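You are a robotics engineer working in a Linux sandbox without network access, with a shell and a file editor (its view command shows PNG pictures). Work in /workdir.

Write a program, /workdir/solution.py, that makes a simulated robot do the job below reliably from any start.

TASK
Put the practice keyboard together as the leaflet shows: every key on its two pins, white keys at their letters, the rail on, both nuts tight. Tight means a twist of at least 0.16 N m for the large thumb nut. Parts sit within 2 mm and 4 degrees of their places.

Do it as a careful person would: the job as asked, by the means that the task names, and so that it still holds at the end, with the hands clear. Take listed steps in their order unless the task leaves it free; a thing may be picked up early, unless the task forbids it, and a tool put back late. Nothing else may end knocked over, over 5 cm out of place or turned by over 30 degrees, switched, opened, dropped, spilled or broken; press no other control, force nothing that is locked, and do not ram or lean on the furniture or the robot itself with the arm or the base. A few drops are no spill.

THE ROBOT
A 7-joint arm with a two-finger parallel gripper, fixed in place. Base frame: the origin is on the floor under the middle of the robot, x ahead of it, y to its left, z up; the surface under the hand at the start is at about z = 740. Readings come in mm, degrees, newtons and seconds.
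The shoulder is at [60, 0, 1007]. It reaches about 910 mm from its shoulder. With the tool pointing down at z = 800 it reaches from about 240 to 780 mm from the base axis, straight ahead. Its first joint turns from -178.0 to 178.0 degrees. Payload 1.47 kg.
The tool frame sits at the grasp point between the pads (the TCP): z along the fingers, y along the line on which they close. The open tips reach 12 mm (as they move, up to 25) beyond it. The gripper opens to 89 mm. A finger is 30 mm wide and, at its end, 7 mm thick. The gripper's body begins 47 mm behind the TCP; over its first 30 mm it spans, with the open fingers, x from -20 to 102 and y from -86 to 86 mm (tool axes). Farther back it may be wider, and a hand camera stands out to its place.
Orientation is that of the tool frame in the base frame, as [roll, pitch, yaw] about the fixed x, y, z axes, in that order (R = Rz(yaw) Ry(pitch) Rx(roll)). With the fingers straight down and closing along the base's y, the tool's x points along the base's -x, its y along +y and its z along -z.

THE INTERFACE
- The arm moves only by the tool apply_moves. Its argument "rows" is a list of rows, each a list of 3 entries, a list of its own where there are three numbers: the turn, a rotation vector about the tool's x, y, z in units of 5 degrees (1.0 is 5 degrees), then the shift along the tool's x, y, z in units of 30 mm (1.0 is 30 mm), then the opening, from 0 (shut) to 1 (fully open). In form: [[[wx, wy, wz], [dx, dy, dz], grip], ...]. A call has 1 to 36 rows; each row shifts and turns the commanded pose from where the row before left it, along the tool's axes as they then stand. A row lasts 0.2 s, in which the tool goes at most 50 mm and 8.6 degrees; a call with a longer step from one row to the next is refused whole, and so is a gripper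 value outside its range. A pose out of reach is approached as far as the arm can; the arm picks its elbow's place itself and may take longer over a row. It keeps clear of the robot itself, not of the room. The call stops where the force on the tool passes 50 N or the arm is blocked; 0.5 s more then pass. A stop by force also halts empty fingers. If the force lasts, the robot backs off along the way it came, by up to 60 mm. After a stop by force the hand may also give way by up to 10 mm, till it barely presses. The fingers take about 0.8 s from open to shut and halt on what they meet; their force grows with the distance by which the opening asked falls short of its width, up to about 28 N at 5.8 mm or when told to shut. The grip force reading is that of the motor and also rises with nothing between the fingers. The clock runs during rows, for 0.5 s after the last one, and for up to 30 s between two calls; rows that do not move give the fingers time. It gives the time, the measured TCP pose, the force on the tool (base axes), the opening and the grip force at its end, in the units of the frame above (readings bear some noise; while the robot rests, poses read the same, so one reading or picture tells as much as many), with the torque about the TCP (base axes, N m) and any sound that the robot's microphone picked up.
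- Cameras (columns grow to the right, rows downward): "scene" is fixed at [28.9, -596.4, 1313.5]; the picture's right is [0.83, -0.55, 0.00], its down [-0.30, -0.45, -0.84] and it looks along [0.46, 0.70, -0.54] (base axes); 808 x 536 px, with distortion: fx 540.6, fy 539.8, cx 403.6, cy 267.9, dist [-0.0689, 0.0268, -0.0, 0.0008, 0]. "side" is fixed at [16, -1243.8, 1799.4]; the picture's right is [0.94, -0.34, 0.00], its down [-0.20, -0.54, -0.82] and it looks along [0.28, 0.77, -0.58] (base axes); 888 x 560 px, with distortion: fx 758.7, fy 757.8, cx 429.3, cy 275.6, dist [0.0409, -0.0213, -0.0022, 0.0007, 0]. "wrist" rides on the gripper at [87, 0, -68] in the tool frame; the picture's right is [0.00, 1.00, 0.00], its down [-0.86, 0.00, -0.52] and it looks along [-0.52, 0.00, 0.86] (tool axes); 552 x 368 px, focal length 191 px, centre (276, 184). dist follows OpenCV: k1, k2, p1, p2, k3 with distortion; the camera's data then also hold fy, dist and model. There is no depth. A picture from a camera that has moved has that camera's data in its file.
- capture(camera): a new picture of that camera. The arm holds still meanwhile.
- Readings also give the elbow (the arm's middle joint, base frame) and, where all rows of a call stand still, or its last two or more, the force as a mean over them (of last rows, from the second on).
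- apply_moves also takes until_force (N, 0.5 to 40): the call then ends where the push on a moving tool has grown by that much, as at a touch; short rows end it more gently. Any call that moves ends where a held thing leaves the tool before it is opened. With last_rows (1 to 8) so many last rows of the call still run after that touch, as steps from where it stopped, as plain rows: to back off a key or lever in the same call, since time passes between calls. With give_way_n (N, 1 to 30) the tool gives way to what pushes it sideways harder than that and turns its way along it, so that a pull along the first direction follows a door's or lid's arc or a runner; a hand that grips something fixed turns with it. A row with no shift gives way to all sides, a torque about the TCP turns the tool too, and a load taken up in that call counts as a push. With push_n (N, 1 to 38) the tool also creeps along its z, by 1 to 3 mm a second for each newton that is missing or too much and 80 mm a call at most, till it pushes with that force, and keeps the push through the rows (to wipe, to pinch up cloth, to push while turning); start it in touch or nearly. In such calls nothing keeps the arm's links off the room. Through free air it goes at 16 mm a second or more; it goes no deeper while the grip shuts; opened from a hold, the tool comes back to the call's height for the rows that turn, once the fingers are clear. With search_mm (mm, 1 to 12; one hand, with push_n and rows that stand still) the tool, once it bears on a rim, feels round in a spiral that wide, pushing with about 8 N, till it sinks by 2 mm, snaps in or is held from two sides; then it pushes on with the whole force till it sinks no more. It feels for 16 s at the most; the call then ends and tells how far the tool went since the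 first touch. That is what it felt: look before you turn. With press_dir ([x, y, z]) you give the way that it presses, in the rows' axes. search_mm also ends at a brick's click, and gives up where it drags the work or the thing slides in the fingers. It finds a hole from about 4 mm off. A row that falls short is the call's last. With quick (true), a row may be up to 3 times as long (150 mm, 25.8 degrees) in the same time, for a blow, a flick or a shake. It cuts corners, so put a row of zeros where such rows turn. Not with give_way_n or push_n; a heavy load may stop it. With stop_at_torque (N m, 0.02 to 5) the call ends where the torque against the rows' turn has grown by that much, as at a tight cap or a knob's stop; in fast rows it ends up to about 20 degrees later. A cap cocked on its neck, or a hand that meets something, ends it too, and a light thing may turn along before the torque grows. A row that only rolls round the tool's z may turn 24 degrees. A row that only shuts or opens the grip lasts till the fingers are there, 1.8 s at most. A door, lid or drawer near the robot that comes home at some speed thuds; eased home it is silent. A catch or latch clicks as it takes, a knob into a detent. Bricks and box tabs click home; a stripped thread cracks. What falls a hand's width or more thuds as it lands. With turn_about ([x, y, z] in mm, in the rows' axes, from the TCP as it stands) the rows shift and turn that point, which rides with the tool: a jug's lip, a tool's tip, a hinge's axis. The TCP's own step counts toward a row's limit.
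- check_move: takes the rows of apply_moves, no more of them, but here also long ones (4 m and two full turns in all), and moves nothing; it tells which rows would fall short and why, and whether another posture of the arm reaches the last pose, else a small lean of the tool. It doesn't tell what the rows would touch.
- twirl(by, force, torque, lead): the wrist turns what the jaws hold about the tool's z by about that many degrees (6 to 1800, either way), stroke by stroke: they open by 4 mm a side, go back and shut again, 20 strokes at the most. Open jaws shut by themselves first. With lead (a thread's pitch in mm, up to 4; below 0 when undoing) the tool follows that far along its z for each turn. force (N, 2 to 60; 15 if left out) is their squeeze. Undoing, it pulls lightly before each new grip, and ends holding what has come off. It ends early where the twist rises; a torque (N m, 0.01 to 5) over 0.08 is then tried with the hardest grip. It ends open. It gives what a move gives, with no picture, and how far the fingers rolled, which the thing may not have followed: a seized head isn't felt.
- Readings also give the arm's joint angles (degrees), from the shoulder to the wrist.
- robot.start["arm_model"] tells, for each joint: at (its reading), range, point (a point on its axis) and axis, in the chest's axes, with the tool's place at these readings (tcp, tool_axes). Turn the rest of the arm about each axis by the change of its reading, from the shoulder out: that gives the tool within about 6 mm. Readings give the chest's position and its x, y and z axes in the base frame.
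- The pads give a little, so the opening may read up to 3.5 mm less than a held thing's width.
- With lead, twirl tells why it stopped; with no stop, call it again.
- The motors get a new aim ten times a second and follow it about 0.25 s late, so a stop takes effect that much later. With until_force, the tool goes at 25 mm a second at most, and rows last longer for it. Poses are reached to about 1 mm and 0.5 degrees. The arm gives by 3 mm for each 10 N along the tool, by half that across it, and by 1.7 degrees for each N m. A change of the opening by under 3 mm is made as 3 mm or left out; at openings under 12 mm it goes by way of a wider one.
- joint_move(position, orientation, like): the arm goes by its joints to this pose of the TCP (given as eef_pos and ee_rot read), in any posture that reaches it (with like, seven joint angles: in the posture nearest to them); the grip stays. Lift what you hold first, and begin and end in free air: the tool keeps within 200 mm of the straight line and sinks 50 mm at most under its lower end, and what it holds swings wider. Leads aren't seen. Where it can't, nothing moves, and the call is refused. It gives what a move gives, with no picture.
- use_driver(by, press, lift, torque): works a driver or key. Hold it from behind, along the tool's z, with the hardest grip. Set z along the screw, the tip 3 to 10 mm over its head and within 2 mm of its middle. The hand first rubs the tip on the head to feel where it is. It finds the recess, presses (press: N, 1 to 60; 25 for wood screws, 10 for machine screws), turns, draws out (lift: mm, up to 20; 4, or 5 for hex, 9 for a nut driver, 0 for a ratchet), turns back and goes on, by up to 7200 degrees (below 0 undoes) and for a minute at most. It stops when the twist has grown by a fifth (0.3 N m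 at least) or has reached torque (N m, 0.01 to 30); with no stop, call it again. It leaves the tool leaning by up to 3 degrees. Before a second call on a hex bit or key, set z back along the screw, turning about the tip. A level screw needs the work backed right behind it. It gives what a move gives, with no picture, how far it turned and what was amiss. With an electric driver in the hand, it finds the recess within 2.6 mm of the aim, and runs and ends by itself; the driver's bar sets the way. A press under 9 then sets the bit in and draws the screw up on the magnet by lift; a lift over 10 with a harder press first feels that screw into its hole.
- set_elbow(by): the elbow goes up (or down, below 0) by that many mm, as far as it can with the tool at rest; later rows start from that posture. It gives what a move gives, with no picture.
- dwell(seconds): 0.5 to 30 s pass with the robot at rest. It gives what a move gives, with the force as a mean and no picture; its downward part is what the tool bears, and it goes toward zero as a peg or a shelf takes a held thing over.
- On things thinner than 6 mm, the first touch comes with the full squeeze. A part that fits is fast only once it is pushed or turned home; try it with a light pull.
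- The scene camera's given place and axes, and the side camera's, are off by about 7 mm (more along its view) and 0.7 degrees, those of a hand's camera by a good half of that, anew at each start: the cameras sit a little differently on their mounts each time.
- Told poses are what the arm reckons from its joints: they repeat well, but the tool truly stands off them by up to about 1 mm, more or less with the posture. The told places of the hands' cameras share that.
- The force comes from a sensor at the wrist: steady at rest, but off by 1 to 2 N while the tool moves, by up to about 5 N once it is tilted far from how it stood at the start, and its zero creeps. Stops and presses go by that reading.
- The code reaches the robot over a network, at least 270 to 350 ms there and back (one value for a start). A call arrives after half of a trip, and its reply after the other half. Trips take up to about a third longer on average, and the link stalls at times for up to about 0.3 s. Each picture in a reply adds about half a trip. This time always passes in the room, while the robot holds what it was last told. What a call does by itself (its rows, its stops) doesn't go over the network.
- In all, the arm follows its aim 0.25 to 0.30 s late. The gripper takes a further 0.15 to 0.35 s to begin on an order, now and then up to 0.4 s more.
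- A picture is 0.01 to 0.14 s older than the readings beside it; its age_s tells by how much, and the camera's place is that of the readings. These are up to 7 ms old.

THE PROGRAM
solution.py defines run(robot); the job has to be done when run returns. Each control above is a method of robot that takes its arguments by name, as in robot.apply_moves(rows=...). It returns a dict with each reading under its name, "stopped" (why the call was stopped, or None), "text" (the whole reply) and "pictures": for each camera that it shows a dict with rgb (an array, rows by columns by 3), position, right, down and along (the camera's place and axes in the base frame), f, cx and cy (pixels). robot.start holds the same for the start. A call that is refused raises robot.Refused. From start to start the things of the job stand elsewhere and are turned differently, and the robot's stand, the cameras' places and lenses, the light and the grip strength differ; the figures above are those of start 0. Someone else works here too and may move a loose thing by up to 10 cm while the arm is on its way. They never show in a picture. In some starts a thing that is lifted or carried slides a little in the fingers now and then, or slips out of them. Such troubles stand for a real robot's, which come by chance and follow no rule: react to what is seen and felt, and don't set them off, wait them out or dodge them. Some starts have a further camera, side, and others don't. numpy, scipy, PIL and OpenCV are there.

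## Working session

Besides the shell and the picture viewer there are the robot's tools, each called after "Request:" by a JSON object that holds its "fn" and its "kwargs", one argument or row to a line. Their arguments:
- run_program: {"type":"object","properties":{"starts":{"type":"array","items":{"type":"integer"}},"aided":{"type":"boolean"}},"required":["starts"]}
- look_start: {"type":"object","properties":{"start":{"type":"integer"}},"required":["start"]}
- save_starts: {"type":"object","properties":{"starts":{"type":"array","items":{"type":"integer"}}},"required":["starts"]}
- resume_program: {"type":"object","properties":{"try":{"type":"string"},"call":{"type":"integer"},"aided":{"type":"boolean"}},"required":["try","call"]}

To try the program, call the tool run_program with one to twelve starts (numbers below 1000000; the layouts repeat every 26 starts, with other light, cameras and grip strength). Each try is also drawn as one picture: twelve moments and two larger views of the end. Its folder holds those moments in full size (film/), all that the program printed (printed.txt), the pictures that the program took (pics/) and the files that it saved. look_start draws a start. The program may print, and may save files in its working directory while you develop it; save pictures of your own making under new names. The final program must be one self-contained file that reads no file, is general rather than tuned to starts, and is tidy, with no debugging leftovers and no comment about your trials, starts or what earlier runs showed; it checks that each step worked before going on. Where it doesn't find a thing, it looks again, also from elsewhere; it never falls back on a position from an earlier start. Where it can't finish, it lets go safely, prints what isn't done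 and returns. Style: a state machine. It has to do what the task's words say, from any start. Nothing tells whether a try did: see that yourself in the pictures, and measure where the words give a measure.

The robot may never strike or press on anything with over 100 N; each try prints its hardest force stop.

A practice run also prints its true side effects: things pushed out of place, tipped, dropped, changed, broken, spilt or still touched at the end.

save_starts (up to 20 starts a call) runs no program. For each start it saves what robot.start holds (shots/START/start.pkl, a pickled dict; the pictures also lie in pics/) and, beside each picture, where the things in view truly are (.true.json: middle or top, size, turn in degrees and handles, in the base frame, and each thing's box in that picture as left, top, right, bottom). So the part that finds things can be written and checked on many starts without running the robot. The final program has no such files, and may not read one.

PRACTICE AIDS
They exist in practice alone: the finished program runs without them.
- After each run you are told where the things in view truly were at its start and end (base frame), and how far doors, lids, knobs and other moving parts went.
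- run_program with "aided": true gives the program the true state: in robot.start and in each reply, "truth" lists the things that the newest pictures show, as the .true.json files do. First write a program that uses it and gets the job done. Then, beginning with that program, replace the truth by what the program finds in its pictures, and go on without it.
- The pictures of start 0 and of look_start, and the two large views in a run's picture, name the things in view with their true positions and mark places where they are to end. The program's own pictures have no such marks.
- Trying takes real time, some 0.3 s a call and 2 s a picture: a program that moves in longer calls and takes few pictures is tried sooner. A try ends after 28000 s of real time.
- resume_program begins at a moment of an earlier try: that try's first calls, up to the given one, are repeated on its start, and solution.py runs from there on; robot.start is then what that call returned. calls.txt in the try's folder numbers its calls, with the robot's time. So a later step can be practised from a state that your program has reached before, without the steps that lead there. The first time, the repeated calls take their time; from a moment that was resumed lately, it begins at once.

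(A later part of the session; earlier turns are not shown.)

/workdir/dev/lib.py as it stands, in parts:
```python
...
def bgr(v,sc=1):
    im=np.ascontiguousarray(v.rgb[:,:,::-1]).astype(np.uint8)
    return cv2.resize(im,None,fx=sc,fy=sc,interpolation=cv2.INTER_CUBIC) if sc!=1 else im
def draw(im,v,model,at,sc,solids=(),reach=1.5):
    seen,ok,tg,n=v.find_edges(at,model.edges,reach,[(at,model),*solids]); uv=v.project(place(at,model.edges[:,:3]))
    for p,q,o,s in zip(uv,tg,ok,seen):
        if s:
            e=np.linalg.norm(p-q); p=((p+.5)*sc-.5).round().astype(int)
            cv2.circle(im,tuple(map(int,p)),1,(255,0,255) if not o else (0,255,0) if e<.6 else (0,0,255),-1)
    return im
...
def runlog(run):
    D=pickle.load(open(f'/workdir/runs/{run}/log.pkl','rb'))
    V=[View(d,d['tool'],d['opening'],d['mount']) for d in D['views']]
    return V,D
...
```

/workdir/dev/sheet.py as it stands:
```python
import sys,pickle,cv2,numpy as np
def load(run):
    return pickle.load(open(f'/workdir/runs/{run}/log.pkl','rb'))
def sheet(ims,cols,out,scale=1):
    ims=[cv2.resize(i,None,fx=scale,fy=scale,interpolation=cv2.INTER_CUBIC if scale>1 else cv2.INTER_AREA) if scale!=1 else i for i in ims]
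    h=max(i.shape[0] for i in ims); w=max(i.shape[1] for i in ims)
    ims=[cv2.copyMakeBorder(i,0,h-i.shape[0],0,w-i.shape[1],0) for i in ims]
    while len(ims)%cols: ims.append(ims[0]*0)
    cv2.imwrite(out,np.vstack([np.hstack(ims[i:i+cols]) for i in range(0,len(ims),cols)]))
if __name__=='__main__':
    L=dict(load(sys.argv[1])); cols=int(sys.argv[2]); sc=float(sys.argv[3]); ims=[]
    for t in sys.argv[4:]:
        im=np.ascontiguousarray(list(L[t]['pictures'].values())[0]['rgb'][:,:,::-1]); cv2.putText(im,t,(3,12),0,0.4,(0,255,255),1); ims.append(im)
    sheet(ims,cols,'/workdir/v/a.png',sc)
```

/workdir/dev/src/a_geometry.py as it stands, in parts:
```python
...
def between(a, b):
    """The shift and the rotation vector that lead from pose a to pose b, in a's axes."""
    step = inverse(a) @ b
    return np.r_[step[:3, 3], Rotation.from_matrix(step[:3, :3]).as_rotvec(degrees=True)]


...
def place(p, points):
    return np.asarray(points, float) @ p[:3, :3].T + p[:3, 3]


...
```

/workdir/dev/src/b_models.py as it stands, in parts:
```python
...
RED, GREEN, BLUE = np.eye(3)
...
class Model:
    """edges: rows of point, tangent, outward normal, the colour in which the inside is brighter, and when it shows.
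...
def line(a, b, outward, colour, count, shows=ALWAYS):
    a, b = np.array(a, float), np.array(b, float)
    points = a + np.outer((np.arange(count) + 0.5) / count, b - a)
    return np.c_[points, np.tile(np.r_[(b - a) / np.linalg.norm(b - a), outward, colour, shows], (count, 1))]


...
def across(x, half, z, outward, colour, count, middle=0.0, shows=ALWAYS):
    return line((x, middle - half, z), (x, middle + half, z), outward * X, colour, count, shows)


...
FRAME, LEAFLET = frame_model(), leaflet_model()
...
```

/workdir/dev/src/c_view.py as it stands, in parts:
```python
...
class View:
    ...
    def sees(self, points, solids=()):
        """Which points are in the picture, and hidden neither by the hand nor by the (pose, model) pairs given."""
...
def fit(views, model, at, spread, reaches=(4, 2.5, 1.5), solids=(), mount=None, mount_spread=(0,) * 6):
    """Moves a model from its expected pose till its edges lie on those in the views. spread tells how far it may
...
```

```bash
cd /workdir/dev; cat src/d_arm.py src/e_plan.py
```

```text
# --------------------------------------------------------------------------------------------------- arm


class Kinematics:
    """The arm's joints, to tell what it reaches with its elbow up."""

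    def __init__(self, start):
        model, axes = start["arm_model"], np.array(start["chest axes"])
        self.zero, self.limits = np.radians(model["at"]), np.radians(model["range"])
        self.points = np.array(model["point"]) @ axes + start["chest position"]
        self.axes = np.array(model["axis"]) @ axes
        self.axes /= np.linalg.norm(self.axes, axis=1, keepdims=True)
        self.tool, self.shoulder = tool_pose(start), self.points[1]

    def azimuth(self, at):
        return math.degrees(math.atan2(at[1, 3] - self.shoulder[1], at[0, 3] - self.shoulder[0]))

    def wrist(self, at):
        """About how far the last joint is turned at this pose of the tool."""
        return wrap(self.azimuth(at) - heading(at))

    def halfway(self, a, b):
        """The pose between two others that lies on the way round which the wrist can go."""
        swept = self.azimuth(b) - self.azimuth(a) - self.wrist(b) + self.wrist(a)
        level = pose(b[:3, 3], (turn(Z, -swept) @ b)[:3, :3])
        middle = blend(a, level, 0.5)
        return pose(middle[:3, 3], (turn(Z, swept / 2) @ middle)[:3, :3])

    def forward(self, joints):
        chain, points, axes = np.eye(4), [], []
        turns = Rotation.from_rotvec(self.axes * (joints - self.zero)[:, None]).as_matrix()
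        for point, axis, turned in zip(self.points, self.axes, turns):
            points.append(place(chain, point))
            axes.append(chain[:3, :3] @ axis)
            chain = chain @ pose(point - turned @ point, turned)
        return chain @ self.tool, np.array(points), np.array(axes)

    def solve(self, target):
        """The joint angles for a pose of the tool, or None if it is out of easy reach."""
        joints, free = np.radians([self.azimuth(target), 12, 0, 108, 0, 58, self.wrist(target)]), [0, 1, 3, 4, 5, 6]
        for _ in range(25):
            tool, points, axes = self.forward(joints)
            error = np.r_[(target[:3, 3] - tool[:3, 3]) / 300, Rotation.from_matrix(target[:3, :3] @ tool[:3, :3].T).as_rotvec()]
            if np.abs(error).max() < 1e-3:
                inside = (joints > self.limits[:, 0] + 0.1).all() and (joints < self.limits[:, 1] - 0.1).all()
                return np.degrees(joints) if inside and joints[3] > math.radians(40) else None
            jacobian = np.vstack([np.cross(axes, tool[:3, 3] - points).T / 300, axes.T])[:, free]
            step = jacobian.T @ np.linalg.solve(jacobian @ jacobian.T + 1e-4 * np.eye(6), error)
            joints[free] += step * min(1.0, 0.4 / np.abs(step).max())
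        return None

    def reaches(self, *targets):
        return all(self.solve(target) is not None for target in targets)


def tool_pose(reading):
    return pose(reading["eef_pos"], Rotation.from_euler("xyz", reading["ee_rot"], degrees=True).as_matrix())


def blend(a, b, share):
    """The pose that lies this share of the way from a to b."""
    return a @ twist(between(a, b) * share)


class Arm:
    """Moves the tool between poses, and keeps track of the pose that was last commanded."""

    def __init__(self, robot):
        self.robot, self.reading = robot, robot.start
        self.kinematics = Kinematics(robot.start)
        self.aim, self.asked = self.tool, FULL_OPENING
        self.mount = NOMINAL_MOUNT

    @property
    def tool(self):
        return tool_pose(self.reading)

    @property
    def opening(self):
        return self.reading["opening"]

    @property
    def force(self):
        return np.array(self.reading["contact_force"])

    def follow(self, poses, **options):
        """Runs one row for each pose. Tells whether all of them ran."""
        for first in range(0, len(poses), 36):
            path = [self.aim, *poses[first:first + 36]]
            steps = [between(a, b) for a, b in zip(path, path[1:])]
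            rows = [[(step[3:] / 5).tolist(), (step[:3] / 30).tolist(), self.asked / FULL_OPENING] for step in steps]
            self.reading = self.robot.apply_moves(rows=rows, **options)
            self.aim = path[-1]
            if self.reading["stopped"] or self.strayed():
                fine = [blend(a, b, share) for a, b in zip(path, path[1:]) for share in np.linspace(0, 1, 11)]
                self.aim = min(fine, key=lambda at: np.linalg.norm(between(at, self.tool)))
                if self.strayed():
                    self.aim = self.tool
                return False
        return True

    def strayed(self):
        miss = between(self.aim, self.tool)
        return np.linalg.norm(miss[:3]) > 3 or np.linalg.norm(miss[3:]) > 2

    def move(self, *targets, step=48.0):
        """Goes along straight lines through the poses, slowing down at each."""
        poses = []
        for a, b in zip([self.aim, *targets], targets):
            way = between(a, b)
            count = math.ceil(1.5 * max(np.linalg.norm(way[:3]) / step, np.linalg.norm(way[3:]) / 8.4, 0.1))
            poses += [blend(a, b, share * share * (3 - 2 * share)) for share in np.arange(1, count + 1) / count] + [b]
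        return self.follow(poses)

    def feel(self, target, force, step=3.0):
        """Creeps toward a pose till it is there or touches something. Tells whether it got there."""
        count = max(1, math.ceil(np.linalg.norm(between(self.aim, target)[:3]) / step))
        return self.follow([blend(self.aim, target, share) for share in np.arange(1, count + 1) / count], until_force=force)

    def search(self, force, width):
        """Presses straight down, feels round for the hole, and pushes on till it sinks no more."""
        self.follow([self.aim] * 3, push_n=force, search_mm=width, press_dir=(-self.aim[2, :3]).tolist())
        self.aim = self.tool

    def screw(self, part, degrees, force):
        """Turns the held part clockwise about its upright axis, pushing it down. part is its pose."""
        self.follow([part @ turn(Z, -angle) @ inverse(part) @ self.aim for angle in np.arange(8, degrees + 1, 8)], push_n=force)
        self.aim = raised(self.aim, self.tool[2, 3] - self.aim[2, 3])

    def twirl(self, torque):
        """Screws on what lies between the fingers, for some strokes. Tells why it stopped, or None if it may go on."""
        self.reading = self.robot.twirl(by=1800, force=15, torque=torque, lead=NUT_LEAD)
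        self.aim, self.asked = self.tool, self.opening
        return self.reading["stopped"]

    def rise(self, height):
        """Goes straight up till the TCP is at least this high over the table."""
        return self.aim[2, 3] >= TABLE_Z + height or self.move(raised(self.aim, TABLE_Z + height - self.aim[2, 3]), step=25)

    def wait(self):
        self.follow([self.aim] * 4)

    def grip(self, opening):
        """Sets the opening, and waits till the fingers are there or press on something."""
        self.asked = opening
        for _ in range(3):
            self.follow([self.aim] * 2)
            if abs(self.opening - opening) < 2 or (self.opening > opening and self.reading["grip_force"] > 15):
                break

    def swing(self, target, keep_posture=False):
        """Goes to a pose by the joints, which also sets the commanded pose exactly. The elbow ends up, or stays."""
        joints = None if keep_posture else self.kinematics.solve(target)
        try:
            self.reading = self.robot.joint_move(
                position=target[:3, 3].tolist(), like=self.reading["joint angles"] if joints is None else joints.tolist(),
                orientation=Rotation.from_matrix(target[:3, :3]).as_euler("xyz", degrees=True).tolist())
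        except self.robot.Refused:
            return self.move(target)
        self.aim = self.tool if self.reading["stopped"] else target
        return not self.reading["stopped"]

    def look(self):
        picture = self.robot.capture(camera="wrist")["pictures"]["wrist"]
        axes = np.array([picture["right"], picture["down"], picture["along"]]).T @ NOMINAL_MOUNT[:3, :3].T
        return View(picture, pose(self.reading["eef_pos"], Rotation.from_matrix(axes).as_matrix()), self.opening, self.mount)


# ---------------------------------------------------------------------------------------------- planning

HOVER = 72.0
TRAVEL = 135.0
CARRY = 90.0
CELL, CELLS = 5.0, 400


def box_points(box, spacing):
    return grid(*(np.linspace(low, high, 1 + math.ceil((high - low) / spacing)) for low, high in zip(*box)))


@lru_cache
def hand_points(opening):
    """Points all over the fingers, the gripper's body, the camera and the wrist, in the tool's axes."""
    rises, thickness = np.arange(0, 73, 4), ((0, 11, 12, 37, 38, 49, 63, 72), (7, 7, 13, 13, 18, 18, 31, 50))
    finger = np.vstack([grid(np.linspace(-15, 15, 5), opening / 2 + np.array([0, outer]), TIP - rise)
                        for rise, outer in zip(rises, np.interp(rises, *thickness))])
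    body = [((-25, -55, -140), (32, 55, -47)), ((-50, -50, -290), (50, 50, -140)),
            ((-60, -20, -122), (-25, 20, -76)), ((40, -20, -112), (113, 20, -80)), ((72, -20, -80), (102, 20, -59))]
    return np.vstack([finger, finger * (1, -1, 1), *(box_points(box, 25) for box in body)])


def outline(model, spacing=10):
    return np.vstack([box_points(box, spacing) for box in model.boxes])


def clearance(points, solids):
    return min((distance_to(solid, points).min() for solid in solids), default=np.inf)


@dataclass(eq=False)
class Step:
    """One part to be put on. Its poses are given in the frame: where it ends, and where the fingers let go of it.
    The fingers take it at grip_x along it, with their tips grip_z over its underside. It slides on from the height top."""
    name: str
    rest: np.ndarray
    release: np.ndarray
    top: float
    grip_x: float
    grip_z: float

    @property
    def model(self):
        return MODELS[self.name]

    @property
    def title(self):
        return self.name if self.name in (RAIL, NUT) else f"{self.name} key"

    def above(self, gap):
        """The part's pose in the frame when it is this far over what it slides on."""
        return raised(self.rest, self.top + gap - self.rest[2, 3])

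    def suits(self, hold):
        """Whether the part can be put on with the tool at this pose on it."""
        tips = between(shift(self.grip_x, 0, self.grip_z) @ DOWN, hold @ shift(z=TIP))
        return abs(tips[0]) < 8 and abs(tips[2]) < 7 and abs(tips[4]) < 7


def leaflet_steps():
    """The black keys, the white keys from C to B, the rail and the nuts."""
    steps = []
    for seat in BLACK_SEATS + WHITE_SEATS:
        if seat.letter == SHARP:
            height, dip, grip_x, grip_z = 31.0, 0.0, 3.0, 17.0
        else:
            height, dip, grip_x, grip_z = (42.0, 2.0, -2.0, 19.0) if seat.letter in "EF" else (37.5, 1.2, -2.0, 19.0)
        steps.append(Step(seat.letter, shift(seat.x, seat.y, KEY_REST), shift(seat.x, seat.y, height) @ turn(Y, -dip),
                          PIN_TOP, grip_x, grip_z))
    rail = shift(STUD_X, 0, CHEEK_TOP) @ turn(Z, 90)
    steps.append(Step(RAIL, rail, raised(rail, 4), STUD_TOP, 0.0, 6.0))
    for y in (STUD_Y, -STUD_Y):
        steps.append(Step(NUT, shift(STUD_X, y, CHEEK_TOP + RAIL_HEIGHT), shift(STUD_X, y, STUD_TOP - NUT_BORE),
                          STUD_TOP, 0.0, 3.0))
    return steps


@dataclass(eq=False)
class Grasp:
    """The tool's pose on a part. With a direct grasp the part can be put on. With others it is set down again,
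    after the tool has made the turning, if there is one. Of two grasps, the one with the lower rank is better."""
    part: Part
    hold: np.ndarray
    width: float
    rank: float = 0.0
    direct: bool = False
    turning: np.ndarray = None

    @property
    def tool(self):
        return self.part.at @ self.hold

    @property
    def opening(self):
        return self.width + 7

    def laid_at(self, spot):
        """The part's pose when it is set down at a level pose on the table."""
        if self.turning is None:
            return spot @ self.part.posture.base
        at = pose(spot[:3, 3], (spot @ self.hold @ self.turning @ inverse(self.hold))[:3, :3])
        lowest = min(place(at, outline(self.part.model))[:, 2].min(), place(at @ self.hold, hand_points(self.opening))[:, 2].min() - 2)
        return raised(at, TABLE_Z - lowest)


def best_grasps(part, step):
    """The grasps with which a part can be put on or, if it has fallen over, turned."""
    if part.lie != UPRIGHT:
        return [Grasp(part, hold, width, 0.5, turning=turning) for hold, width, turning in part.posture.turnings]
    spins = {RAIL: (0, 180), NUT: range(0, 360, 15)}.get(part.name, [0])
    return [Grasp(part, tips_at(step.grip_x, 0, step.grip_z, spin), part.posture.width, direct=True) for spin in spins]


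def other_grasps(part):
    """Ever more slanted and off-centre grasps, with which a part can only be moved."""
    width, is_round, grasps = part.posture.width, part.model.turns == 1, []
    slants = ((0, 0), (10, 0), (20, 0), (30, 0)) + (((45, 0),) if part.name == NUT else ((30, 12), (30, 20)))
    for rank, ((pitch, roll), x) in enumerate(product(slants, part.posture.places), 1):
        z = 3 + FINGER_HALF * math.sin(math.radians(pitch)) + (width / 2 + 10) * math.sin(math.radians(roll))
        corner = (FINGER_HALF * math.cos(math.radians(pitch)) - 3) * (part.name == NUT)
        for spin, p, r in product(range(0, 360, 15 if is_round else 180), {pitch, -pitch}, {roll, -roll}):
            grasps.append(Grasp(part, shift(x) @ turn(Z, spin) @ tips_at(np.sign(p) * corner, 0, z, 0, p, r), width, rank))
    return grasps


class Bench:
    """What is known of the things on the table, and the ways between them."""

    def __init__(self, kinematics):
        self.kinematics = kinematics
        self.frame, self.leaflet, self.assembly = None, None, assembly_model(FRAME, [])
        self.parts, self.mistaken, self.done = [], [], []
        self.free = np.zeros((CELLS, CELLS), bool)

    @property
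    def keyboard(self):
        return [(self.frame, self.assembly)]

    @property
    def furniture(self):
        return [] if self.leaflet is None else [(self.leaflet, LEAFLET)]

    def solids(self, but=None):
        return self.keyboard + [part.solid for part in self.parts if part is not but]

    def add(self, step):
        self.done.append(step)
        self.assembly = assembly_model(FRAME, [(step.rest, step.model) for step in self.done])

    @staticmethod
    def cells(points):
        """Where points lie in the map that tells on which parts of the table nothing unknown was seen."""
        return tuple(np.clip((points[:, :2] / CELL).round().astype(int) + CELLS // 2, 0, CELLS - 1).T)

    def has_room(self, tool, grasp):
        """Whether the hand can come down to this pose from above."""
        points = np.vstack([place(raised(tool, height), hand_points(grasp.opening)) for height in (0, 20, HOVER)])
        return (points[:, 2].min() > TABLE_Z + 1.5 and clearance(points, self.furniture) > 10
                and clearance(points[points[:, 2] < TABLE_Z + 100], self.solids(but=grasp.part)) > 1.5
                and self.kinematics.reaches(tool, raised(tool, CARRY)))

    def plan_grasp(self, parts, step):
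        """The best grasp on any of these parts, or None."""
        grasps = [grasp for part in parts for grasp in best_grasps(part, step) + other_grasps(part)]
        grasps.sort(key=lambda grasp: (grasp.rank, abs(self.kinematics.wrist(grasp.tool))
                                       + np.linalg.norm(grasp.tool[:3, 3] - self.frame[:3, 3])))
        return next((grasp for grasp in grasps if self.has_room(grasp.tool, grasp)
                     and (grasp.turning is None or self.free_spot(grasp, step) is not None)), None)

    def free_spot(self, grasp, step):
        """A pose in which a held part can be set down, and then be taken with a better grasp; or None.
        It lies in a clear lane beside the frame or, failing that, near where the part lay."""
        part, side = grasp.part, np.sign(between(self.frame, grasp.part.at)[1])
        lanes = [(self.frame @ shift(x, s * y) @ turn(Z, spin), 20)
                 for spin, x, s, y in product((0, 180), (20, 70, -30, 120), (side, -side), range(180, 620, 10))]
        nearby = [(flat(part.at) @ shift(x, s * y), 6) for x, y, s in product((0, 40, -40), range(0, 50, 5), (1, -1))]
        points, solids = outline(part.model), self.solids(but=part) + self.furniture
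        for spot, margin in lanes + nearby:
            laid = replace(part, at=grasp.laid_at(spot))
            if self.free[self.cells(replace(part, at=spot).footprint())].mean() > 0.95 \
                    and clearance(place(laid.at, points), solids) > margin and self.has_room(laid.at @ grasp.hold, grasp) \
                    and (grasp.turning is not None
                         or any(self.has_room(then.tool, replace(then, part=part)) for then in best_grasps(laid, step))):
                return laid.at
        return None

    def route(self, start, end, opening, load=np.zeros((0, 3))):
        """The poses on the way between two poses over the table: straight if that is clear of the leaflet, else
        round its front. load: points of what is carried, in the tool's axes."""
        def in_front(at, x):
            local = between(self.frame, at)
            return pose(place(self.frame, (min(local[0], x), *local[1:3])), at[:3, :3])

        points = np.vstack([hand_points(round(opening)), load])
        best = None
        for x in (np.inf, 100, 50, 0, -50):
            a, b = in_front(start, x), in_front(end, x)
            way = [a, self.kinematics.halfway(a, b), b, end] if abs(self.kinematics.wrist(a) - self.kinematics.wrist(b)) > 100 else [a, b, end]
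            passed = [blend(p, q, share) for p, q in zip([start] + way, way) for share in np.linspace(0, 1, 9)]
            room = clearance(np.vstack([place(at, points) for at in passed]), self.furniture)
            if best is None or room > best[0] + 1:
                best = room, [q for p, q in zip([start] + way, way) if np.abs(between(p, q)).max() > 0.01]
            if room > 20:
                break
        return best[1]

    def note(self, view, sought):
        """Takes in what a view shows. A part is forgotten if the bare table, or clearly another part, shows in its place."""
        found = [new for new in find_parts(view, self.keyboard + self.furniture, sought)
                 if not any(new.is_like(old) for old in self.mistaken)]
        for new, old in product(found, self.parts):
            if new.name is None and old.name in HEAD_OFFSET and old.lie == UPRIGHT and new.overlaps(old):
                new.name = old.name
        kept = [old for old in self.parts
                if (view.lookup(view.chance(TABLE), place(old.at, old.model.core)) == 1).mean() < 0.3
                and not any(new.trust > 3 and new.overlaps(old) and not new.is_like(old) for new in found)]
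        self.parts = distinct(kept + found)
        self.map_table(view)

    def map_table(self, view):
        """Marks as free where the view shows the bare table and where known parts lie, and as taken where it shows something else."""
        points = grid(*[(np.arange(CELLS) - CELLS // 2) * CELL] * 2, TABLE_Z)
        open_view = cv2.erode(view.beside(self.solids() + self.furniture).astype(np.uint8), np.ones((5, 5))) > 0
        points = points[view.is_near(points) & view.lookup(open_view, points)]
        self.free[self.cells(points)] = view.lookup(view.chance(TABLE), points) == 1
        for part in self.parts:
            self.free[self.cells(part.footprint())] = True

    def track(self, view, part, least):
        """Measures a part again near where it was. Tells whether it is still there."""
        found = fit([view], part.model, part.at, part.play, (8, 5, 3, 1.5), self.solids(but=part))
        log("  track", between(part.at, found.at)[[0, 1, 5]], round(found.match, 2), round(found.lengthwise, 2), found.count)
        if found.match >= least:
            part.at = found.at
        return found.match >= least

    def confirm(self, view, part):
        """Measures a part from close by, and sees how it lies and what its letter is. A part that isn't there is forgotten."""
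        solids, from_above = self.solids(but=part), np.linalg.norm(view.eye[:2] - part.at[:2, 3]) < 55
        fits = {guess: fit([view], guess.model, guess.at, guess.play, (8, 5, 3, 1.5), solids)
                for guess in ([part] if from_above else part.lookalikes())}
        best = max(fits, key=lambda guess: fits[guess].match + 0.03 * (guess is part))
        found = fits[best]
        log("  confirm", *[f"{g.lie}:{f.match:.2f}/{f.lengthwise:.2f}" for g, f in fits.items()], between(part.at, found.at)[[0, 1, 5]], found.count)
        if found.match < 0.8 and part.name != NUT:
            leaning = find_leaning(view, best.model, best.at, solids)
            log("  leaning", between(part.at, leaning.at), round(leaning.match, 2), round(leaning.lengthwise, 2), leaning.count)
            found = leaning if min(leaning.match, leaning.lengthwise) > 0.8 else found
        if found.match < 0.8 or colour_score(view, best.model, found.at[None])[0] < 0.45:
            self.parts.remove(part)
            self.mistaken.append(part)
            return False
        part.at, part.lie, part.trust = found.at, best.lie, max(part.trust, 3.2)
        if part.name not in (SHARP, RAIL, NUT) and part.lie == UPRIGHT:
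            letter, found = read_letter(view, part.at, part.play / 2, solids)
            part.name, part.at = letter or part.name, found.at
        return True

    def measure_frame(self, view, solids):
        """The frame's pose as a close view shows it, or None if it is no longer about where it was."""
        for spread, reaches in (((1.5, 1.5, 1, 0.1, 0.1, 0.3), (2.5, 1.5)), ((5, 5, 1, 0.1, 0.1, 1.5), (8, 5, 3, 1.5))):
            whole = fit([view], self.assembly, self.frame, spread, reaches, solids)
            log("  frame", between(self.frame, whole.at), round(whole.match, 2), round(whole.lengthwise, 2), whole.count)
            if min(whole.match, whole.lengthwise) > 0.58:
                self.frame = flat(whole.at)
                return fit([view], FRAME, whole.at, (0.6, 0.6, 0.8, 0.1, 0.1, 0.2), (1.5,), solids + self.keyboard).at
        return None

    def is_seated(self, view, step):
        """Whether a view shows the part of this step in its place."""
        frame = self.measure_frame(view, [(self.frame @ step.rest, step.model)])
        rest = (self.frame if frame is None else frame) @ step.rest
        found = fit([view], step.model, rest, (1.5, 1.5, 5, 1, 2, 1), (5, 3, 1.5), self.keyboard)
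        front = np.array([0 if step.name in (RAIL, NUT) else -100, 0, 0])
        miss = place(found.at, front) - place(rest, front)
        log("  rest", between(rest, found.at), miss, round(found.match, 2), round(found.lengthwise, 2), found.count)
        return found.match > (0.6 if step.name == RAIL else 0.8) and np.linalg.norm(miss[:2]) < 3 and abs(miss[2]) < 3.5
```

```bash
cd /workdir/dev; cat src/f_job.py; cat dbg.py res.py pl.py lib.py
```

```text
# --------------------------------------------------------------------------------------------------- job

TIGHT = 0.25
MOST_GRASPS, MOST_SURVEYS, MOST_INSERTIONS = 24, 3, 12
AIMS = ((0, 0), (0, 0), (0.7, 0), (-0.7, 0), (0, 0.7), (0, -0.7))


class State(Enum):
    FIND_FRAME = auto()
    CALIBRATE = auto()
    SURVEY = auto()
    CHOOSE = auto()
    APPROACH = auto()
    LOOK_AROUND = auto()
    PICK = auto()
    SET_DOWN = auto()
    CARRY = auto()
    ALIGN = auto()
    FOLLOW_FRAME = auto()
    PUT_ON = auto()
    TIGHTEN = auto()
    CHECK = auto()
    RETAKE = auto()
    RETREAT = auto()
    END = auto()


class Job:
    """The state machine. Each state is the method of that name, and gives the state that comes next."""

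    def __init__(self, robot):
        self.robot, self.arm = robot, Arm(robot)
        self.bench = Bench(self.arm.kinematics)
        self.todo, self.spent = leaflet_steps(), Counter()
        self.grasp, self.holding, self.release, self.let_go, self.tight = None, False, None, None, False

    def run(self, state=State.FIND_FRAME):
        while state is not State.END:
            self.spent[state] += 1
            try:
                state = getattr(self, state.name.lower())()
            except self.robot.Refused as refusal:
                print(f"The robot refused a move: {refusal}")
                state = State.END if self.spent[State.RETREAT] > 1 else State.RETREAT

    @property
    def step(self):
        return self.todo[0]

    @property
    def held(self):
        """The pose of the part in the hand."""
        return self.arm.tool @ inverse(self.grasp.hold)

    # ---- moves that several states make

    def travel(self, target, opening=FULL_OPENING):
        """Takes the empty hand to a pose over the table."""
        arm = self.arm
        arm.rise(TRAVEL)
        arm.asked = opening
        over = raised(target, max(0.0, TABLE_Z + TRAVEL - target[2, 3]))
        return arm.move(*self.bench.route(arm.aim, over, max(arm.opening, opening)), target) and arm.swing(target)

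    def view_pose(self, x, y, height, pitch):
        """A pose to look down from, given in the frame's axes and drawn toward the robot as far as need be."""
        at = self.bench.frame @ shift(x, y, height) @ DOWN @ turn(Y, pitch)
        inward = (self.arm.kinematics.shoulder - at[:3, 3]) * (1, 1, 0)
        for _ in range(20):
            if self.arm.kinematics.reaches(at):
                break
            at = shift(*(0.025 * inward)) @ at
        return at

    def bring(self, target):
        """Lifts the held part and takes it over the table to a pose. Tells whether it is still held."""
        arm, grasp = self.arm, self.grasp
        load = place(inverse(grasp.hold), outline(grasp.part.model, 20))
        up = raised(arm.aim, CARRY - (self.held[2, 3] - TABLE_Z))
        over = raised(target, CARRY - (target[2, 3] - TABLE_Z)) @ grasp.hold
        arrived = arm.move(up, *self.bench.route(up, over, grasp.width, load), target @ grasp.hold, step=35)
        log("  brought", arrived, arm.opening, arm.force, between(self.bench.frame, self.held)[:3])
        return self.still_holding()

    def still_holding(self):
        if "left the tool" in (self.arm.reading["stopped"] or ""):
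            self.arm.wait()
        self.holding = self.arm.opening > self.grasp.width - 4
        return self.holding

    def take_hold(self):
        """Shuts the fingers. If they don't meet the part's width, they open again."""
        arm, grasp = self.arm, self.grasp
        opening = arm.asked
        arm.grip(0)
        log("  grip", arm.opening, arm.reading["grip_force"], arm.force)
        self.holding = abs(arm.opening - grasp.width) < 3
        if not self.holding:
            arm.grip(opening)
        return self.holding

    def open_hand(self, gap):
        self.holding = False
        self.arm.grip(self.grasp.width + gap)

    # ---- finding things

    def find_frame(self):
        arm, kinematics = self.arm, self.arm.kinematics
        for azimuth in (kinematics.azimuth(arm.tool), 0, 40, -40, 80, -80):
            arm.swing(on_table(*kinematics.shoulder[:2], azimuth) @ shift(380, 0, 340) @ DOWN @ turn(Y, 28))
            for self.bench.frame in search(arm.look(), FRAME, most=1):
                arm.move(self.view_pose(0, 0, 220, 20))
                self.bench.frame = find_frame(arm.look(), FRAME)
                if self.bench.frame is not None:
                    return State.CALIBRATE
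        return State.RETREAT

    def calibrate(self):
        """Finds where the camera truly sits on the hand, from views of the frame with the hand turned three ways."""
        arm, views = self.arm, []
        for x, y, spin in ((-20, 20, 90), (30, 0, 0), (-20, -20, -90), (-40, 0, 0)):
            arm.move(self.bench.frame @ shift(x, y, 130) @ turn(Z, spin) @ DOWN)
            views.append(arm.look())
        found = fit(views, FRAME, self.bench.frame, (8, 8, 0, 0.1, 0.1, 2), (12, 9, 6, 4, 2.5, 1.5, 1.5),
                    mount=NOMINAL_MOUNT, mount_spread=(5, 5, 5, 0.7, 0.7, 0.7))
        log("  cal", round(found.match, 2), round(found.lengthwise, 2), between(NOMINAL_MOUNT, found.mount), found.at[:3, 3], heading(found.at))
        if min(found.match, found.lengthwise) < 0.6:
            arm.rise(300)
            return State.FIND_FRAME if self.spent[State.CALIBRATE] < 3 else State.RETREAT
        arm.mount, self.bench.frame = found.mount, flat(found.at)
        return State.SURVEY

    def survey(self):
        """Looks over the whole table, each time from another height."""
        arm, bench = self.arm, self.bench
        if self.spent[State.SURVEY] > MOST_SURVEYS:
            return State.RETREAT
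        height, pitch = ((270, 26), (340, 32), (230, 15))[self.spent[State.SURVEY] - 1]
        bench.mistaken.clear()
        for y in (0, 200, 430, -200, -430):
            self.travel(self.view_pose(0, y, height + 40 * (y == 0), pitch))
            view = arm.look()
            if bench.leaflet is None:
                bench.leaflet = find_leaflet(view)
            bench.note(view, self.step.name)
        log("  leaflet", None if bench.leaflet is None else between(bench.frame, bench.leaflet)[[0, 1, 5]].round())
        log("  ", *[f"{p.name}{'~' * p.lie}{between(bench.frame, p.at)[[0, 1, 5]].round().astype(int).tolist()}{p.trust:.1f}" for p in bench.parts])
        return State.CHOOSE

    def look_around(self):
        """Looks at the table near the hand, where something isn't as it was."""
        x, y = between(self.bench.frame, self.arm.aim)[:2]
        self.travel(self.view_pose(min(x, 60) - 20, y, 260, 24))
        self.bench.note(self.arm.look(), self.step.name)
        log("  ", *[f"{p.name}{'~' * p.lie}{between(self.bench.frame, p.at)[[0, 1, 5]].round().astype(int).tolist()}{p.trust:.1f}" for p in self.bench.parts])
        return State.CHOOSE

    # ---- taking a part

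    def choose(self):
        if not self.todo or self.spent[State.CHOOSE] > MOST_GRASPS:
            return State.RETREAT
        parts = self.bench.parts
        named = [part for part in parts if part.name == self.step.name]
        unread = [part for part in parts if part.name is None and self.step.name in HEAD_OFFSET]
        self.grasp = self.bench.plan_grasp(named or unread, self.step)
        if self.grasp:
            log("  grasp", self.grasp.rank, self.grasp.part.lie, between(DOWN, self.grasp.hold), between(self.bench.frame, self.grasp.part.at)[[0, 1, 5]])
        return State.APPROACH if self.grasp else State.SURVEY

    def approach(self):
        grasp, lie = self.grasp, self.grasp.part.lie
        if not (self.travel(raised(grasp.tool, HOVER), grasp.opening + 12) and self.bench.confirm(self.arm.look(), grasp.part)):
            return State.LOOK_AROUND
        grasp.direct &= grasp.part.name is not None
        as_planned = grasp.part.name in (self.step.name, None) and grasp.part.lie == lie
        return State.PICK if as_planned and np.linalg.norm(between(self.arm.aim, grasp.tool)[3:]) < 20 else State.CHOOSE

    def pick(self):
        arm, grasp = self.arm, self.grasp
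        arm.asked = grasp.opening
        reached = arm.move(raised(grasp.tool, 35)) and arm.swing(raised(grasp.tool, 33), keep_posture=True) \
            and arm.feel(grasp.tool, 6, 5)
        log("  down", reached, between(grasp.tool, arm.tool), arm.opening)
        if not (reached and self.bench.track(arm.look(), grasp.part, 0.6) and self.take_hold()):
            return State.LOOK_AROUND
        self.bench.parts.remove(grasp.part)
        self.let_go, self.tight = None, False
        miss = between(grasp.tool, arm.tool)
        grasp.hold = grasp.hold @ shift(miss[0], 0, miss[2]) @ turn(Y, miss[4])
        return State.CARRY if grasp.direct else State.SET_DOWN

    def set_down(self):
        """Lays the held part on a clear spot: turned nearer upright, or as it lay, to be taken with a better grasp."""
        arm, grasp, bench = self.arm, self.grasp, self.bench
        for _ in range(3):
            spot = bench.free_spot(grasp, self.step)
            spot = grasp.part.at if spot is None else spot
            if not self.bring(raised(spot, 36)):
                return State.LOOK_AROUND
            arm.feel(raised(spot, -6) @ grasp.hold, 3, 2.5)
            log("  set", between(bench.frame, spot)[[0, 1, 5]], between(spot, self.held), self.held[2, 3] - spot[2, 3], arm.force, arm.opening)
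            if self.held[2, 3] < spot[2, 3] + 8:
                break
            bench.free[bench.cells(replace(grasp.part, at=spot).footprint())] = False
        self.open_hand(7 if grasp.turning is None else 4)
        arm.move(arm.aim @ shift(z=-25), step=10)
        if grasp.turning is not None:
            return State.LOOK_AROUND
        bench.parts.append(replace(grasp.part, at=spot))
        return State.CHOOSE

    # ---- putting it on

    def carry(self):
        grasp, step = self.grasp, self.step
        if step.name in (RAIL, NUT):
            spin = turn(Z, heading(grasp.hold))
            grasp.part.at, grasp.hold = grasp.part.at @ spin, inverse(spin) @ grasp.hold
        if self.bring(self.bench.frame @ step.above(10)):
            return State.ALIGN
        return State.LOOK_AROUND if self.let_go is None else State.CHECK

    def align(self):
        """Measures the held part and the frame in one picture."""
        grasp, step = self.grasp, self.step
        if self.spent[State.ALIGN] > MOST_INSERTIONS:
            return State.RETREAT
        view = self.arm.look()
        held = find_held(view, step.model, view.tool @ inverse(grasp.hold))
        log("  hand", between(view.tool @ inverse(grasp.hold), held.at), round(held.match, 2), round(held.lengthwise, 2), held.count)
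        if held.match < 0.55:
            return State.SET_DOWN
        grasp.hold = inverse(held.at) @ view.tool
        if not step.suits(grasp.hold):
            return State.SET_DOWN
        frame = self.bench.measure_frame(view, [(held.at, step.model)])
        if frame is None:
            return State.FOLLOW_FRAME
        self.release = frame @ shift(*AIMS[self.spent[State.PUT_ON] % len(AIMS)]) @ step.release
        return State.PUT_ON

    def follow_frame(self):
        """Looks for a frame that has been moved, with the part still in the hand."""
        arm, bench = self.arm, self.bench
        for x, height in ((-20, 190), (-60, 250), (20, 250)):
            arm.rise(TRAVEL + 20)
            arm.move(self.view_pose(x, 0, height, 0), step=35)
            if not self.still_holding():
                return State.LOOK_AROUND
            turned = heading(bench.frame)
            frame = find_frame(arm.look(), bench.assembly, (turned - 45, turned + 45), [(self.held, self.step.model)])
            if frame is not None:
                bench.frame = frame
                return State.CARRY
        return State.RETREAT

    def put_on(self):
        """Lowers the part over its pin or studs. Where it bears on their tips, it is twisted or felt round."""
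        arm, hold, step, release = self.arm, self.grasp.hold, self.step, self.release
        self.let_go = release @ hold
        arm.swing(raised(release, step.top + 6 - step.release[2, 3]) @ hold, keep_posture=True)
        log("  over", between(release, self.held))
        arm.feel(release @ hold, 4 if step.name == NUT else 6, 2.5)
        log("  insert", between(release, self.held), arm.force, arm.reading["torque"], arm.opening)
        if between(release, self.held)[2] > 2 and self.still_holding():
            if step.name == NUT:
                arm.screw(self.held, 64, 4)
            else:
                arm.search(6, 3)
            log("  search", between(release, self.held), arm.force, arm.reading["torque"], arm.opening)
        if not self.still_holding():
            return State.CHECK
        miss = between(release, self.held)
        if np.linalg.norm(miss[:2]) < 4 and (-4.5 < miss[2] < 2 if step.name == NUT else miss[2] < 3):
            self.let_go = arm.tool
            self.open_hand(8 if step.name == NUT else 5)
            return State.TIGHTEN if step.name == NUT else State.CHECK
        arm.move(raised(arm.aim, step.top + 10 - (self.held[2, 3] - TABLE_Z)), step=10)
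        return State.CARRY

    def tighten(self):
        """Runs the nut down its stud and turns it tight, with the tool centred on it."""
        arm = self.arm
        nut = self.let_go @ inverse(self.grasp.hold)
        arm.move(raised(flat(nut), nut[2, 3] - TABLE_Z + self.step.grip_z + TIP) @ turn(Z, heading(self.grasp.hold)) @ DOWN, step=10)
        for _ in range(6):
            stop = arm.twirl(TIGHT)
            log("  twirl", arm.reading["fingers rolled"], arm.reading["strokes"], between(self.bench.frame @ self.step.rest, arm.tool)[:3], arm.opening)
            if stop:
                break
        self.tight = "rose to the torque" in (stop or "")
        return State.CHECK

    def check(self):
        """Looks whether the part sits in its place; if not at first, then once more from higher up."""
        arm, bench, step = self.arm, self.bench, self.step
        for lift in (45, 40):
            arm.move(raised(arm.aim, lift), step=20)
            arm.grip(40)
            if bench.is_seated(arm.look(), step) and (self.tight or step.name != NUT):
                bench.add(self.todo.pop(0))
                self.spent.clear()
                return State.CHOOSE
        return State.RETAKE if self.let_go is not None and self.spent[State.RETAKE] < 3 else State.LOOK_AROUND

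    def retake(self):
        """Goes back to a part that was let go of but isn't seated."""
        arm, step = self.arm, self.step
        arm.grip(self.grasp.width + (8 if step.name == NUT else 5))
        arm.move(raised(self.let_go, 25))
        arm.feel(self.let_go, 6, 4)
        if not self.take_hold():
            return State.LOOK_AROUND
        if step.name == NUT:
            return State.TIGHTEN
        arm.move(raised(arm.aim, step.top + 10 - step.release[2, 3]), step=10)
        return State.CARRY

    def retreat(self):
        if self.holding and self.spent[State.RETREAT] == 1:
            self.set_down()
        self.arm.rise(250)
        for step in self.todo:
            print(f"Not done: {step.title}")
        return State.END


def run(robot):
    Job(robot).run()


# ---- development hooks
import pickle as _pk, base64 as _b64
np.set_printoptions(precision=2, suppress=True, linewidth=170)
_LOG, _SNAP, _RESUME = [], [], None
_look = Arm.look
_TXT = open('log.txt', 'w')
def log(*a): print(*a, file=_TXT, flush=True)
def _dbg_look(self):
    v = _look(self)
    _LOG.append(dict(rgb=v.rgb.astype(np.uint8), f=v.focal, cx=v.centre[0] + .5, cy=v.centre[1] + .5, tool=v.tool, opening=v.opening, mount=self.mount, clock=self.reading['clock'], truth=self.robot.truth))
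    log(f'   [pic {len(_LOG) - 1}]')
    return v
Arm.look = _dbg_look
class _Proxy:
    def __init__(self, robot): self._r, self.n, self.start, self.Refused, self.truth = robot, 0, robot.start, robot.Refused, None
    def __getattr__(self, name):
        f = getattr(self._r, name)
        def g(**k):
            self.n += 1; r = f(**k)
            self.truth = r.pop('truth', None)
            if r.get('stopped'): log(f'    <{name}: {r["stopped"][:110]}>')
            snd = [l for l in r['text'].split('\n') if 'sound' in l or 'heard' in l]
            if snd: log('    <sound>', snd)
            return r
        return g
def _enc(o, seen):
    if id(o) in seen: return ('ref', seen[id(o)])
    if isinstance(o, State): return ('state', o.name)
    if isinstance(o, _Proxy): return ('robot',)
    if type(o).__name__ in ('Job', 'Arm', 'Bench', 'Kinematics', 'Step', 'Grasp', 'Part'):
        seen[id(o)] = k = len(seen)
        return ('obj', k, type(o).__name__, {a: _enc(b, seen) for a, b in vars(o).items() if a not in ('reading', 'assembly')})
    if isinstance(o, Counter): return ('counter', {k.name: v for k, v in o.items()})
    if isinstance(o, list): return ('list', [_enc(x, seen) for x in o])
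    if isinstance(o, np.ndarray) and o.dtype == bool: return ('bits', np.packbits(o), o.shape)
    return ('raw', o.copy() if hasattr(o, 'copy') else o)
def _dec(e, seen, robot):
    if e[0] == 'ref': return seen[e[1]]
    if e[0] == 'state': return State[e[1]]
    if e[0] == 'counter': return Counter({State[k]: v for k, v in e[1].items()})
    if e[0] == 'robot': return robot
    if e[0] == 'list': return [_dec(x, seen, robot) for x in e[1]]
    if e[0] == 'bits': return np.unpackbits(e[1]).reshape(e[2]) > 0
    if e[0] == 'raw': return e[1]
    o = seen[e[1]] = object.__new__(globals()[e[2]]); vars(o).update({a: _dec(b, seen, robot) for a, b in e[3].items()}); return o
def _hook(name):
    f = getattr(Job, name)
    def g(self):
        _SNAP.append((name.upper(), self.robot.n, self.arm.reading['clock'], _pk.dumps(_enc(self, {}))))
        log(f"#{self.robot.n} {self.arm.reading['clock']:.0f}s {name.upper()}", self.todo[0].name if self.todo else '')
        return f(self)
    setattr(Job, name, g)
for _s in State:
    if hasattr(Job, _s.name.lower()): _hook(_s.name.lower())
def run(robot):
    robot = _Proxy(robot); job = Job(robot)
    try:
        if _RESUME:
            state, n, blob = _RESUME; fresh = job
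            job = _dec(_pk.loads(_b64.b64decode(blob)), {}, robot); job.arm.reading = robot.start; robot.n = n
            for a, b in ((job, fresh), (job.arm, fresh.arm), (job.bench, fresh.bench)):
                for k, v in vars(b).items(): vars(a).setdefault(k, v)
            for p in job.bench.parts + job.bench.mistaken + ([job.grasp.part] if job.grasp else []): vars(p).setdefault('lie', 0)
            job.bench.assembly = assembly_model(FRAME, [(s.rest, s.model) for s in job.bench.done])
            if 'experiment' in globals(): experiment(job)
            else: job.run(State[state])
        else:
            job.run()
    finally:
        _pk.dump(dict(views=_LOG, frame=job.bench.frame, leaflet=job.bench.leaflet, snaps=_SNAP), open('log.pkl', 'wb'))
# usage: res.py RUN CALL [extra.py]  -> builds solution.py that resumes at the snapshot taken at that call count
import sys,pickle,base64,subprocess
S=pickle.load(open(f'/workdir/runs/{sys.argv[1]}/log.pkl','rb'))['snaps']
s=[x for x in S if x[1]==int(sys.argv[2])][0]
open('/tmp/res_tail.py','w').write(f"\n_RESUME = ({s[0]!r}, {s[1]}, {base64.b64encode(s[3])!r})\n")
subprocess.run(['/workdir/dev/mk.sh','dbg.py','/tmp/res_tail.py',*sys.argv[3:]]); print(s[:3])
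from lib import *
import json,time,re
from multiprocessing import Pool
from w5 import LEAF
for f in glob.glob('/workdir/runs/01[5-9]*/log.txt')+glob.glob('/workdir/runs/0[2-9]*/log.txt'):
    m=re.search(r'leaflet \[([^\]]*)\]',open(f).read())
    if m: LEAF[int(f.split('start')[1].split('/')[0])%26]=[float(x) for x in m[1].split()]
def truth_parts(things):
    P=[];fr=None
    for t in things:
        n=t['name']; c=t['centre']
        if n=='key frame': fr=on_table(c[0],c[1],t['yaw']+90)
        elif 'rail' in n: P.append(Part(RAIL,on_table(c[0],c[1],t['yaw']),0,3))
        elif 'nut' in n: P.append(Part(NUT,on_table(c[0],c[1],0),0,3))
        elif n=='black key': P.append(Part(SHARP,on_table(c[0],c[1],t['yaw']+90),0,3))
        else: L=n.split()[1].upper(); P.append(Part(L,on_table(c[0],c[1],t['yaw']+90)@shift(9,-HEAD_OFFSET[L]*.5),0,3))
    return fr,P
def bench(s):
    best=max((json.load(open(f))['things'] for f in glob.glob(f'/workdir/shots/{s}/pics/*.true.json')),key=len)
    st=pickle.load(open(f'/workdir/shots/{s}/start.pkl','rb')); B=Bench(Kinematics(st)); B.frame,B.parts=truth_parts(best)
    l=LEAF.get(s,(240,0,0)); B.leaflet=B.frame@shift(l[0],l[1])@turn(Z,l[2])
    az=round(heading(B.frame)/45)*45; T=turn(Z,az); front=min(place(inverse(T),place(p.at,outline(p.model)))[:,0].min() for p in B.parts)-15
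    pts=grid(*[(np.arange(CELLS)-CELLS//2)*CELL]*2,TABLE_Z); loc=place(inverse(T),pts); yc=place(inverse(T),B.frame[:3,3])[1]
    B.free[B.cells(pts[(loc[:,0]>front)&(loc[:,0]<front+600)&(abs(loc[:,1]-yc)<580)])]=True
    return B
def solve(B,part,step):
    out=[]
    for _ in range(5):
        g=B.plan_grasp([part],step)
        if g is None: return out+['NONE']
        if g.direct: return out
        sp=B.free_spot(g,step)
        if sp is None: return out+[f'r{g.rank}NOSPOT']
        if g.turning is None: out.append(f'r{g.rank}'); part.at=sp
        else:
            out.append('T')
            if part.name==NUT and part.lie==1: d=sp[:3,2]; part.lie=2; part.at=on_table(*sp[:2,3],math.degrees(math.atan2(d[1],d[0]))-90)
            else: part.lie=0; part.at=flat(sp)
    return out+['LOOP']
def one(s):
    B=bench(s); o=[];t0=time.time(); rng=np.random.default_rng(s); cnt=Counter()
    for step in leaflet_steps():
        g=B.plan_grasp([p for p in B.parts if p.name==step.name],step)
        if g is None: o.append(f'{step.name}:NONE'); continue
        part=g.part; at=part.at
        if not g.direct: o.append(f'{step.name}:{solve(B,part,step)}')
        if len(sys.argv)>1:
            for lie in range(1,len(POSTURES[part.name])):
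                part.lie=lie; side=(3-2*lie) if part.name not in (RAIL,NUT) else 0
                part.at=at@shift(0,side*rng.uniform(0,15))@turn(Z,rng.uniform(0,360) if part.name==NUT else 0)@part.posture.base
                if clearance(place(part.at,outline(part.model)),B.solids(but=part))<1: continue
                r=solve(B,part,step); cnt[''.join(x[0] for x in r)]+=1
                if r[-1][-4:] in('NONE','SPOT','LOOP'): o.append(f'{step.name}~{lie}:{r}')
        B.parts.remove(part); B.add(step)
    return f'{s} {"" if s in LEAF else "(no leaflet)"} {time.time()-t0:.0f}s '+' '.join(o)+f' {dict(cnt)}'
if __name__=='__main__':
    with Pool(2) as p:
        for r in p.imap(one,range(26)): print(r.replace("'",''),flush=True)
import glob,pickle,sys
exec(''.join(open(f).read() for f in sorted(glob.glob('/workdir/dev/src/*.py'))))
np.set_printoptions(precision=2,suppress=True,linewidth=160)
from sheet import sheet
STARTS=[0,1,2,5,7,10,15,17,19,20,21,24]
def mkview(d,mount=NOMINAL_MOUNT):
    p=d['pictures']['wrist']; A=np.array([p['right'],p['down'],p['along']]).T
    R=Rotation.from_matrix(A@NOMINAL_MOUNT[:3,:3].T).as_matrix()
    return View(p,pose(d['eef_pos'],R),d['opening'],mount)
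def logs(s): return dict(pickle.load(open(f'/workdir/runs/005_start{s}/log.pkl','rb'))), pickle.load(open(f'/workdir/runs/005_start{s}/truth.pkl','rb'))
def bgr(v,sc=1):
    im=np.ascontiguousarray(v.rgb[:,:,::-1]).astype(np.uint8)
    return cv2.resize(im,None,fx=sc,fy=sc,interpolation=cv2.INTER_CUBIC) if sc!=1 else im
def draw(im,v,model,at,sc,solids=(),reach=1.5):
    seen,ok,tg,n=v.find_edges(at,model.edges,reach,[(at,model),*solids]); uv=v.project(place(at,model.edges[:,:3]))
    for p,q,o,s in zip(uv,tg,ok,seen):
        if s:
            e=np.linalg.norm(p-q); p=((p+.5)*sc-.5).round().astype(int)
            cv2.circle(im,tuple(map(int,p)),1,(255,0,255) if not o else (0,255,0) if e<.6 else (0,0,255),-1)
    return im
def hand_outline(im,v,sc):
    c,_=cv2.findContours(cv2.resize((~v.clear).astype(np.uint8),None,fx=sc,fy=sc,interpolation=cv2.INTER_NEAREST),cv2.RETR_LIST,cv2.CHAIN_APPROX_NONE); cv2.drawContours(im,c,-1,(255,255,0),1); return im
def runlog(run):
    D=pickle.load(open(f'/workdir/runs/{run}/log.pkl','rb'))
    V=[View(d,d['tool'],d['opening'],d['mount']) for d in D['views']]
    return V,D
def show(V,idx,cols=3,sc=1,out='/workdir/v/a.png',crop=None):
    ims=[]
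    for i in idx:
        im=bgr(V[i],sc)
        if crop: im=np.ascontiguousarray(im[crop[0]*sc:crop[1]*sc,crop[2]*sc:crop[3]*sc])
        cv2.putText(im,str(i),(3,14),0,.5,(0,255,255),1); ims.append(im)
    sheet(ims,cols,out)
```

```bash
cd /workdir/dev; cat ed.py; cat > z3.py <<'E'
from lib import *
import os
def lm(slope=0.42,top=200):
    half=211
    e=[across(0,half-5,0,-1,RED,40)]+[line((0,s*half,2),(slope*top,s*half,top),s*Y,RED,20) for s in (1,-1)]
    return Model(np.vstack(e),LEAFLET.patches,[])
M=lm()
ims=[]
for r in sorted(glob.glob('/workdir/runs/01[67]_start*')):
    V,D=runlog(os.path.basename(r))
    if D['leaflet'] is None: continue
    o=[]
    for i,v in enumerate(V[:14]):
        if i<6: continue
        f=fit([v],M,D['leaflet'],(3,6,0,0,4,1),(12,8,5,3,1.5))
        seen=v.sees(place(f.at,M.edges[:,:3]))
        if seen[40:60].sum()>8 and seen[60:].sum()>8:
            o.append(f'{i}:{between(D["leaflet"],f.at)[[0,1,4,5]]} {f.match:.2f}')
            if len(ims)<6 and i==6: ims.append(draw(bgr(v,1),v,M,f.at,1))
    print(os.path.basename(r),*o[:3])
sheet(ims,3,'/workdir/v/a.png')
E
python z3.py
```

```text
def sub(f,a,b,n=1):
    s=open('/workdir/dev/src/'+f).read(); assert s.count(a)>=1,(f,a); open('/workdir/dev/src/'+f,'w').write(s.replace(a,b) if n==0 else s.replace(a,b,n))
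def cut(f,a,b,new):
    "replace from marker a up to (not including) marker b"
    s=open('/workdir/dev/src/'+f).read(); i=s.index(a); j=s.index(b,i) if b else len(s); open('/workdir/dev/src/'+f,'w').write(s[:i]+new+s[j:])
016_start13 6:[-0.12 -2.96  5.37 -0.07] 0.98
016_start16
017_start1
017_start11 6:[-0.05  0.65  5.   -0.01] 0.98
017_start12
017_start14
017_start2 6:[-0.05 -2.39  3.93  0.  ] 0.93
017_start3
017_start4 6:[-0.07 -6.85  5.47  0.04] 0.93 7:[-0.22 -7.51  5.29  0.02] 0.95
017_start5 6:[-0.08 -2.61  5.41  0.02] 1.00 7:[ 0.04 -3.45  4.23 -0.02] 0.95
017_start6
017_start7
017_start8
017_start9 6:[-0.09 -2.82  5.67  0.02] 1.00 7:[ 0.33 -2.63  4.95 -0.16] 0.95
```

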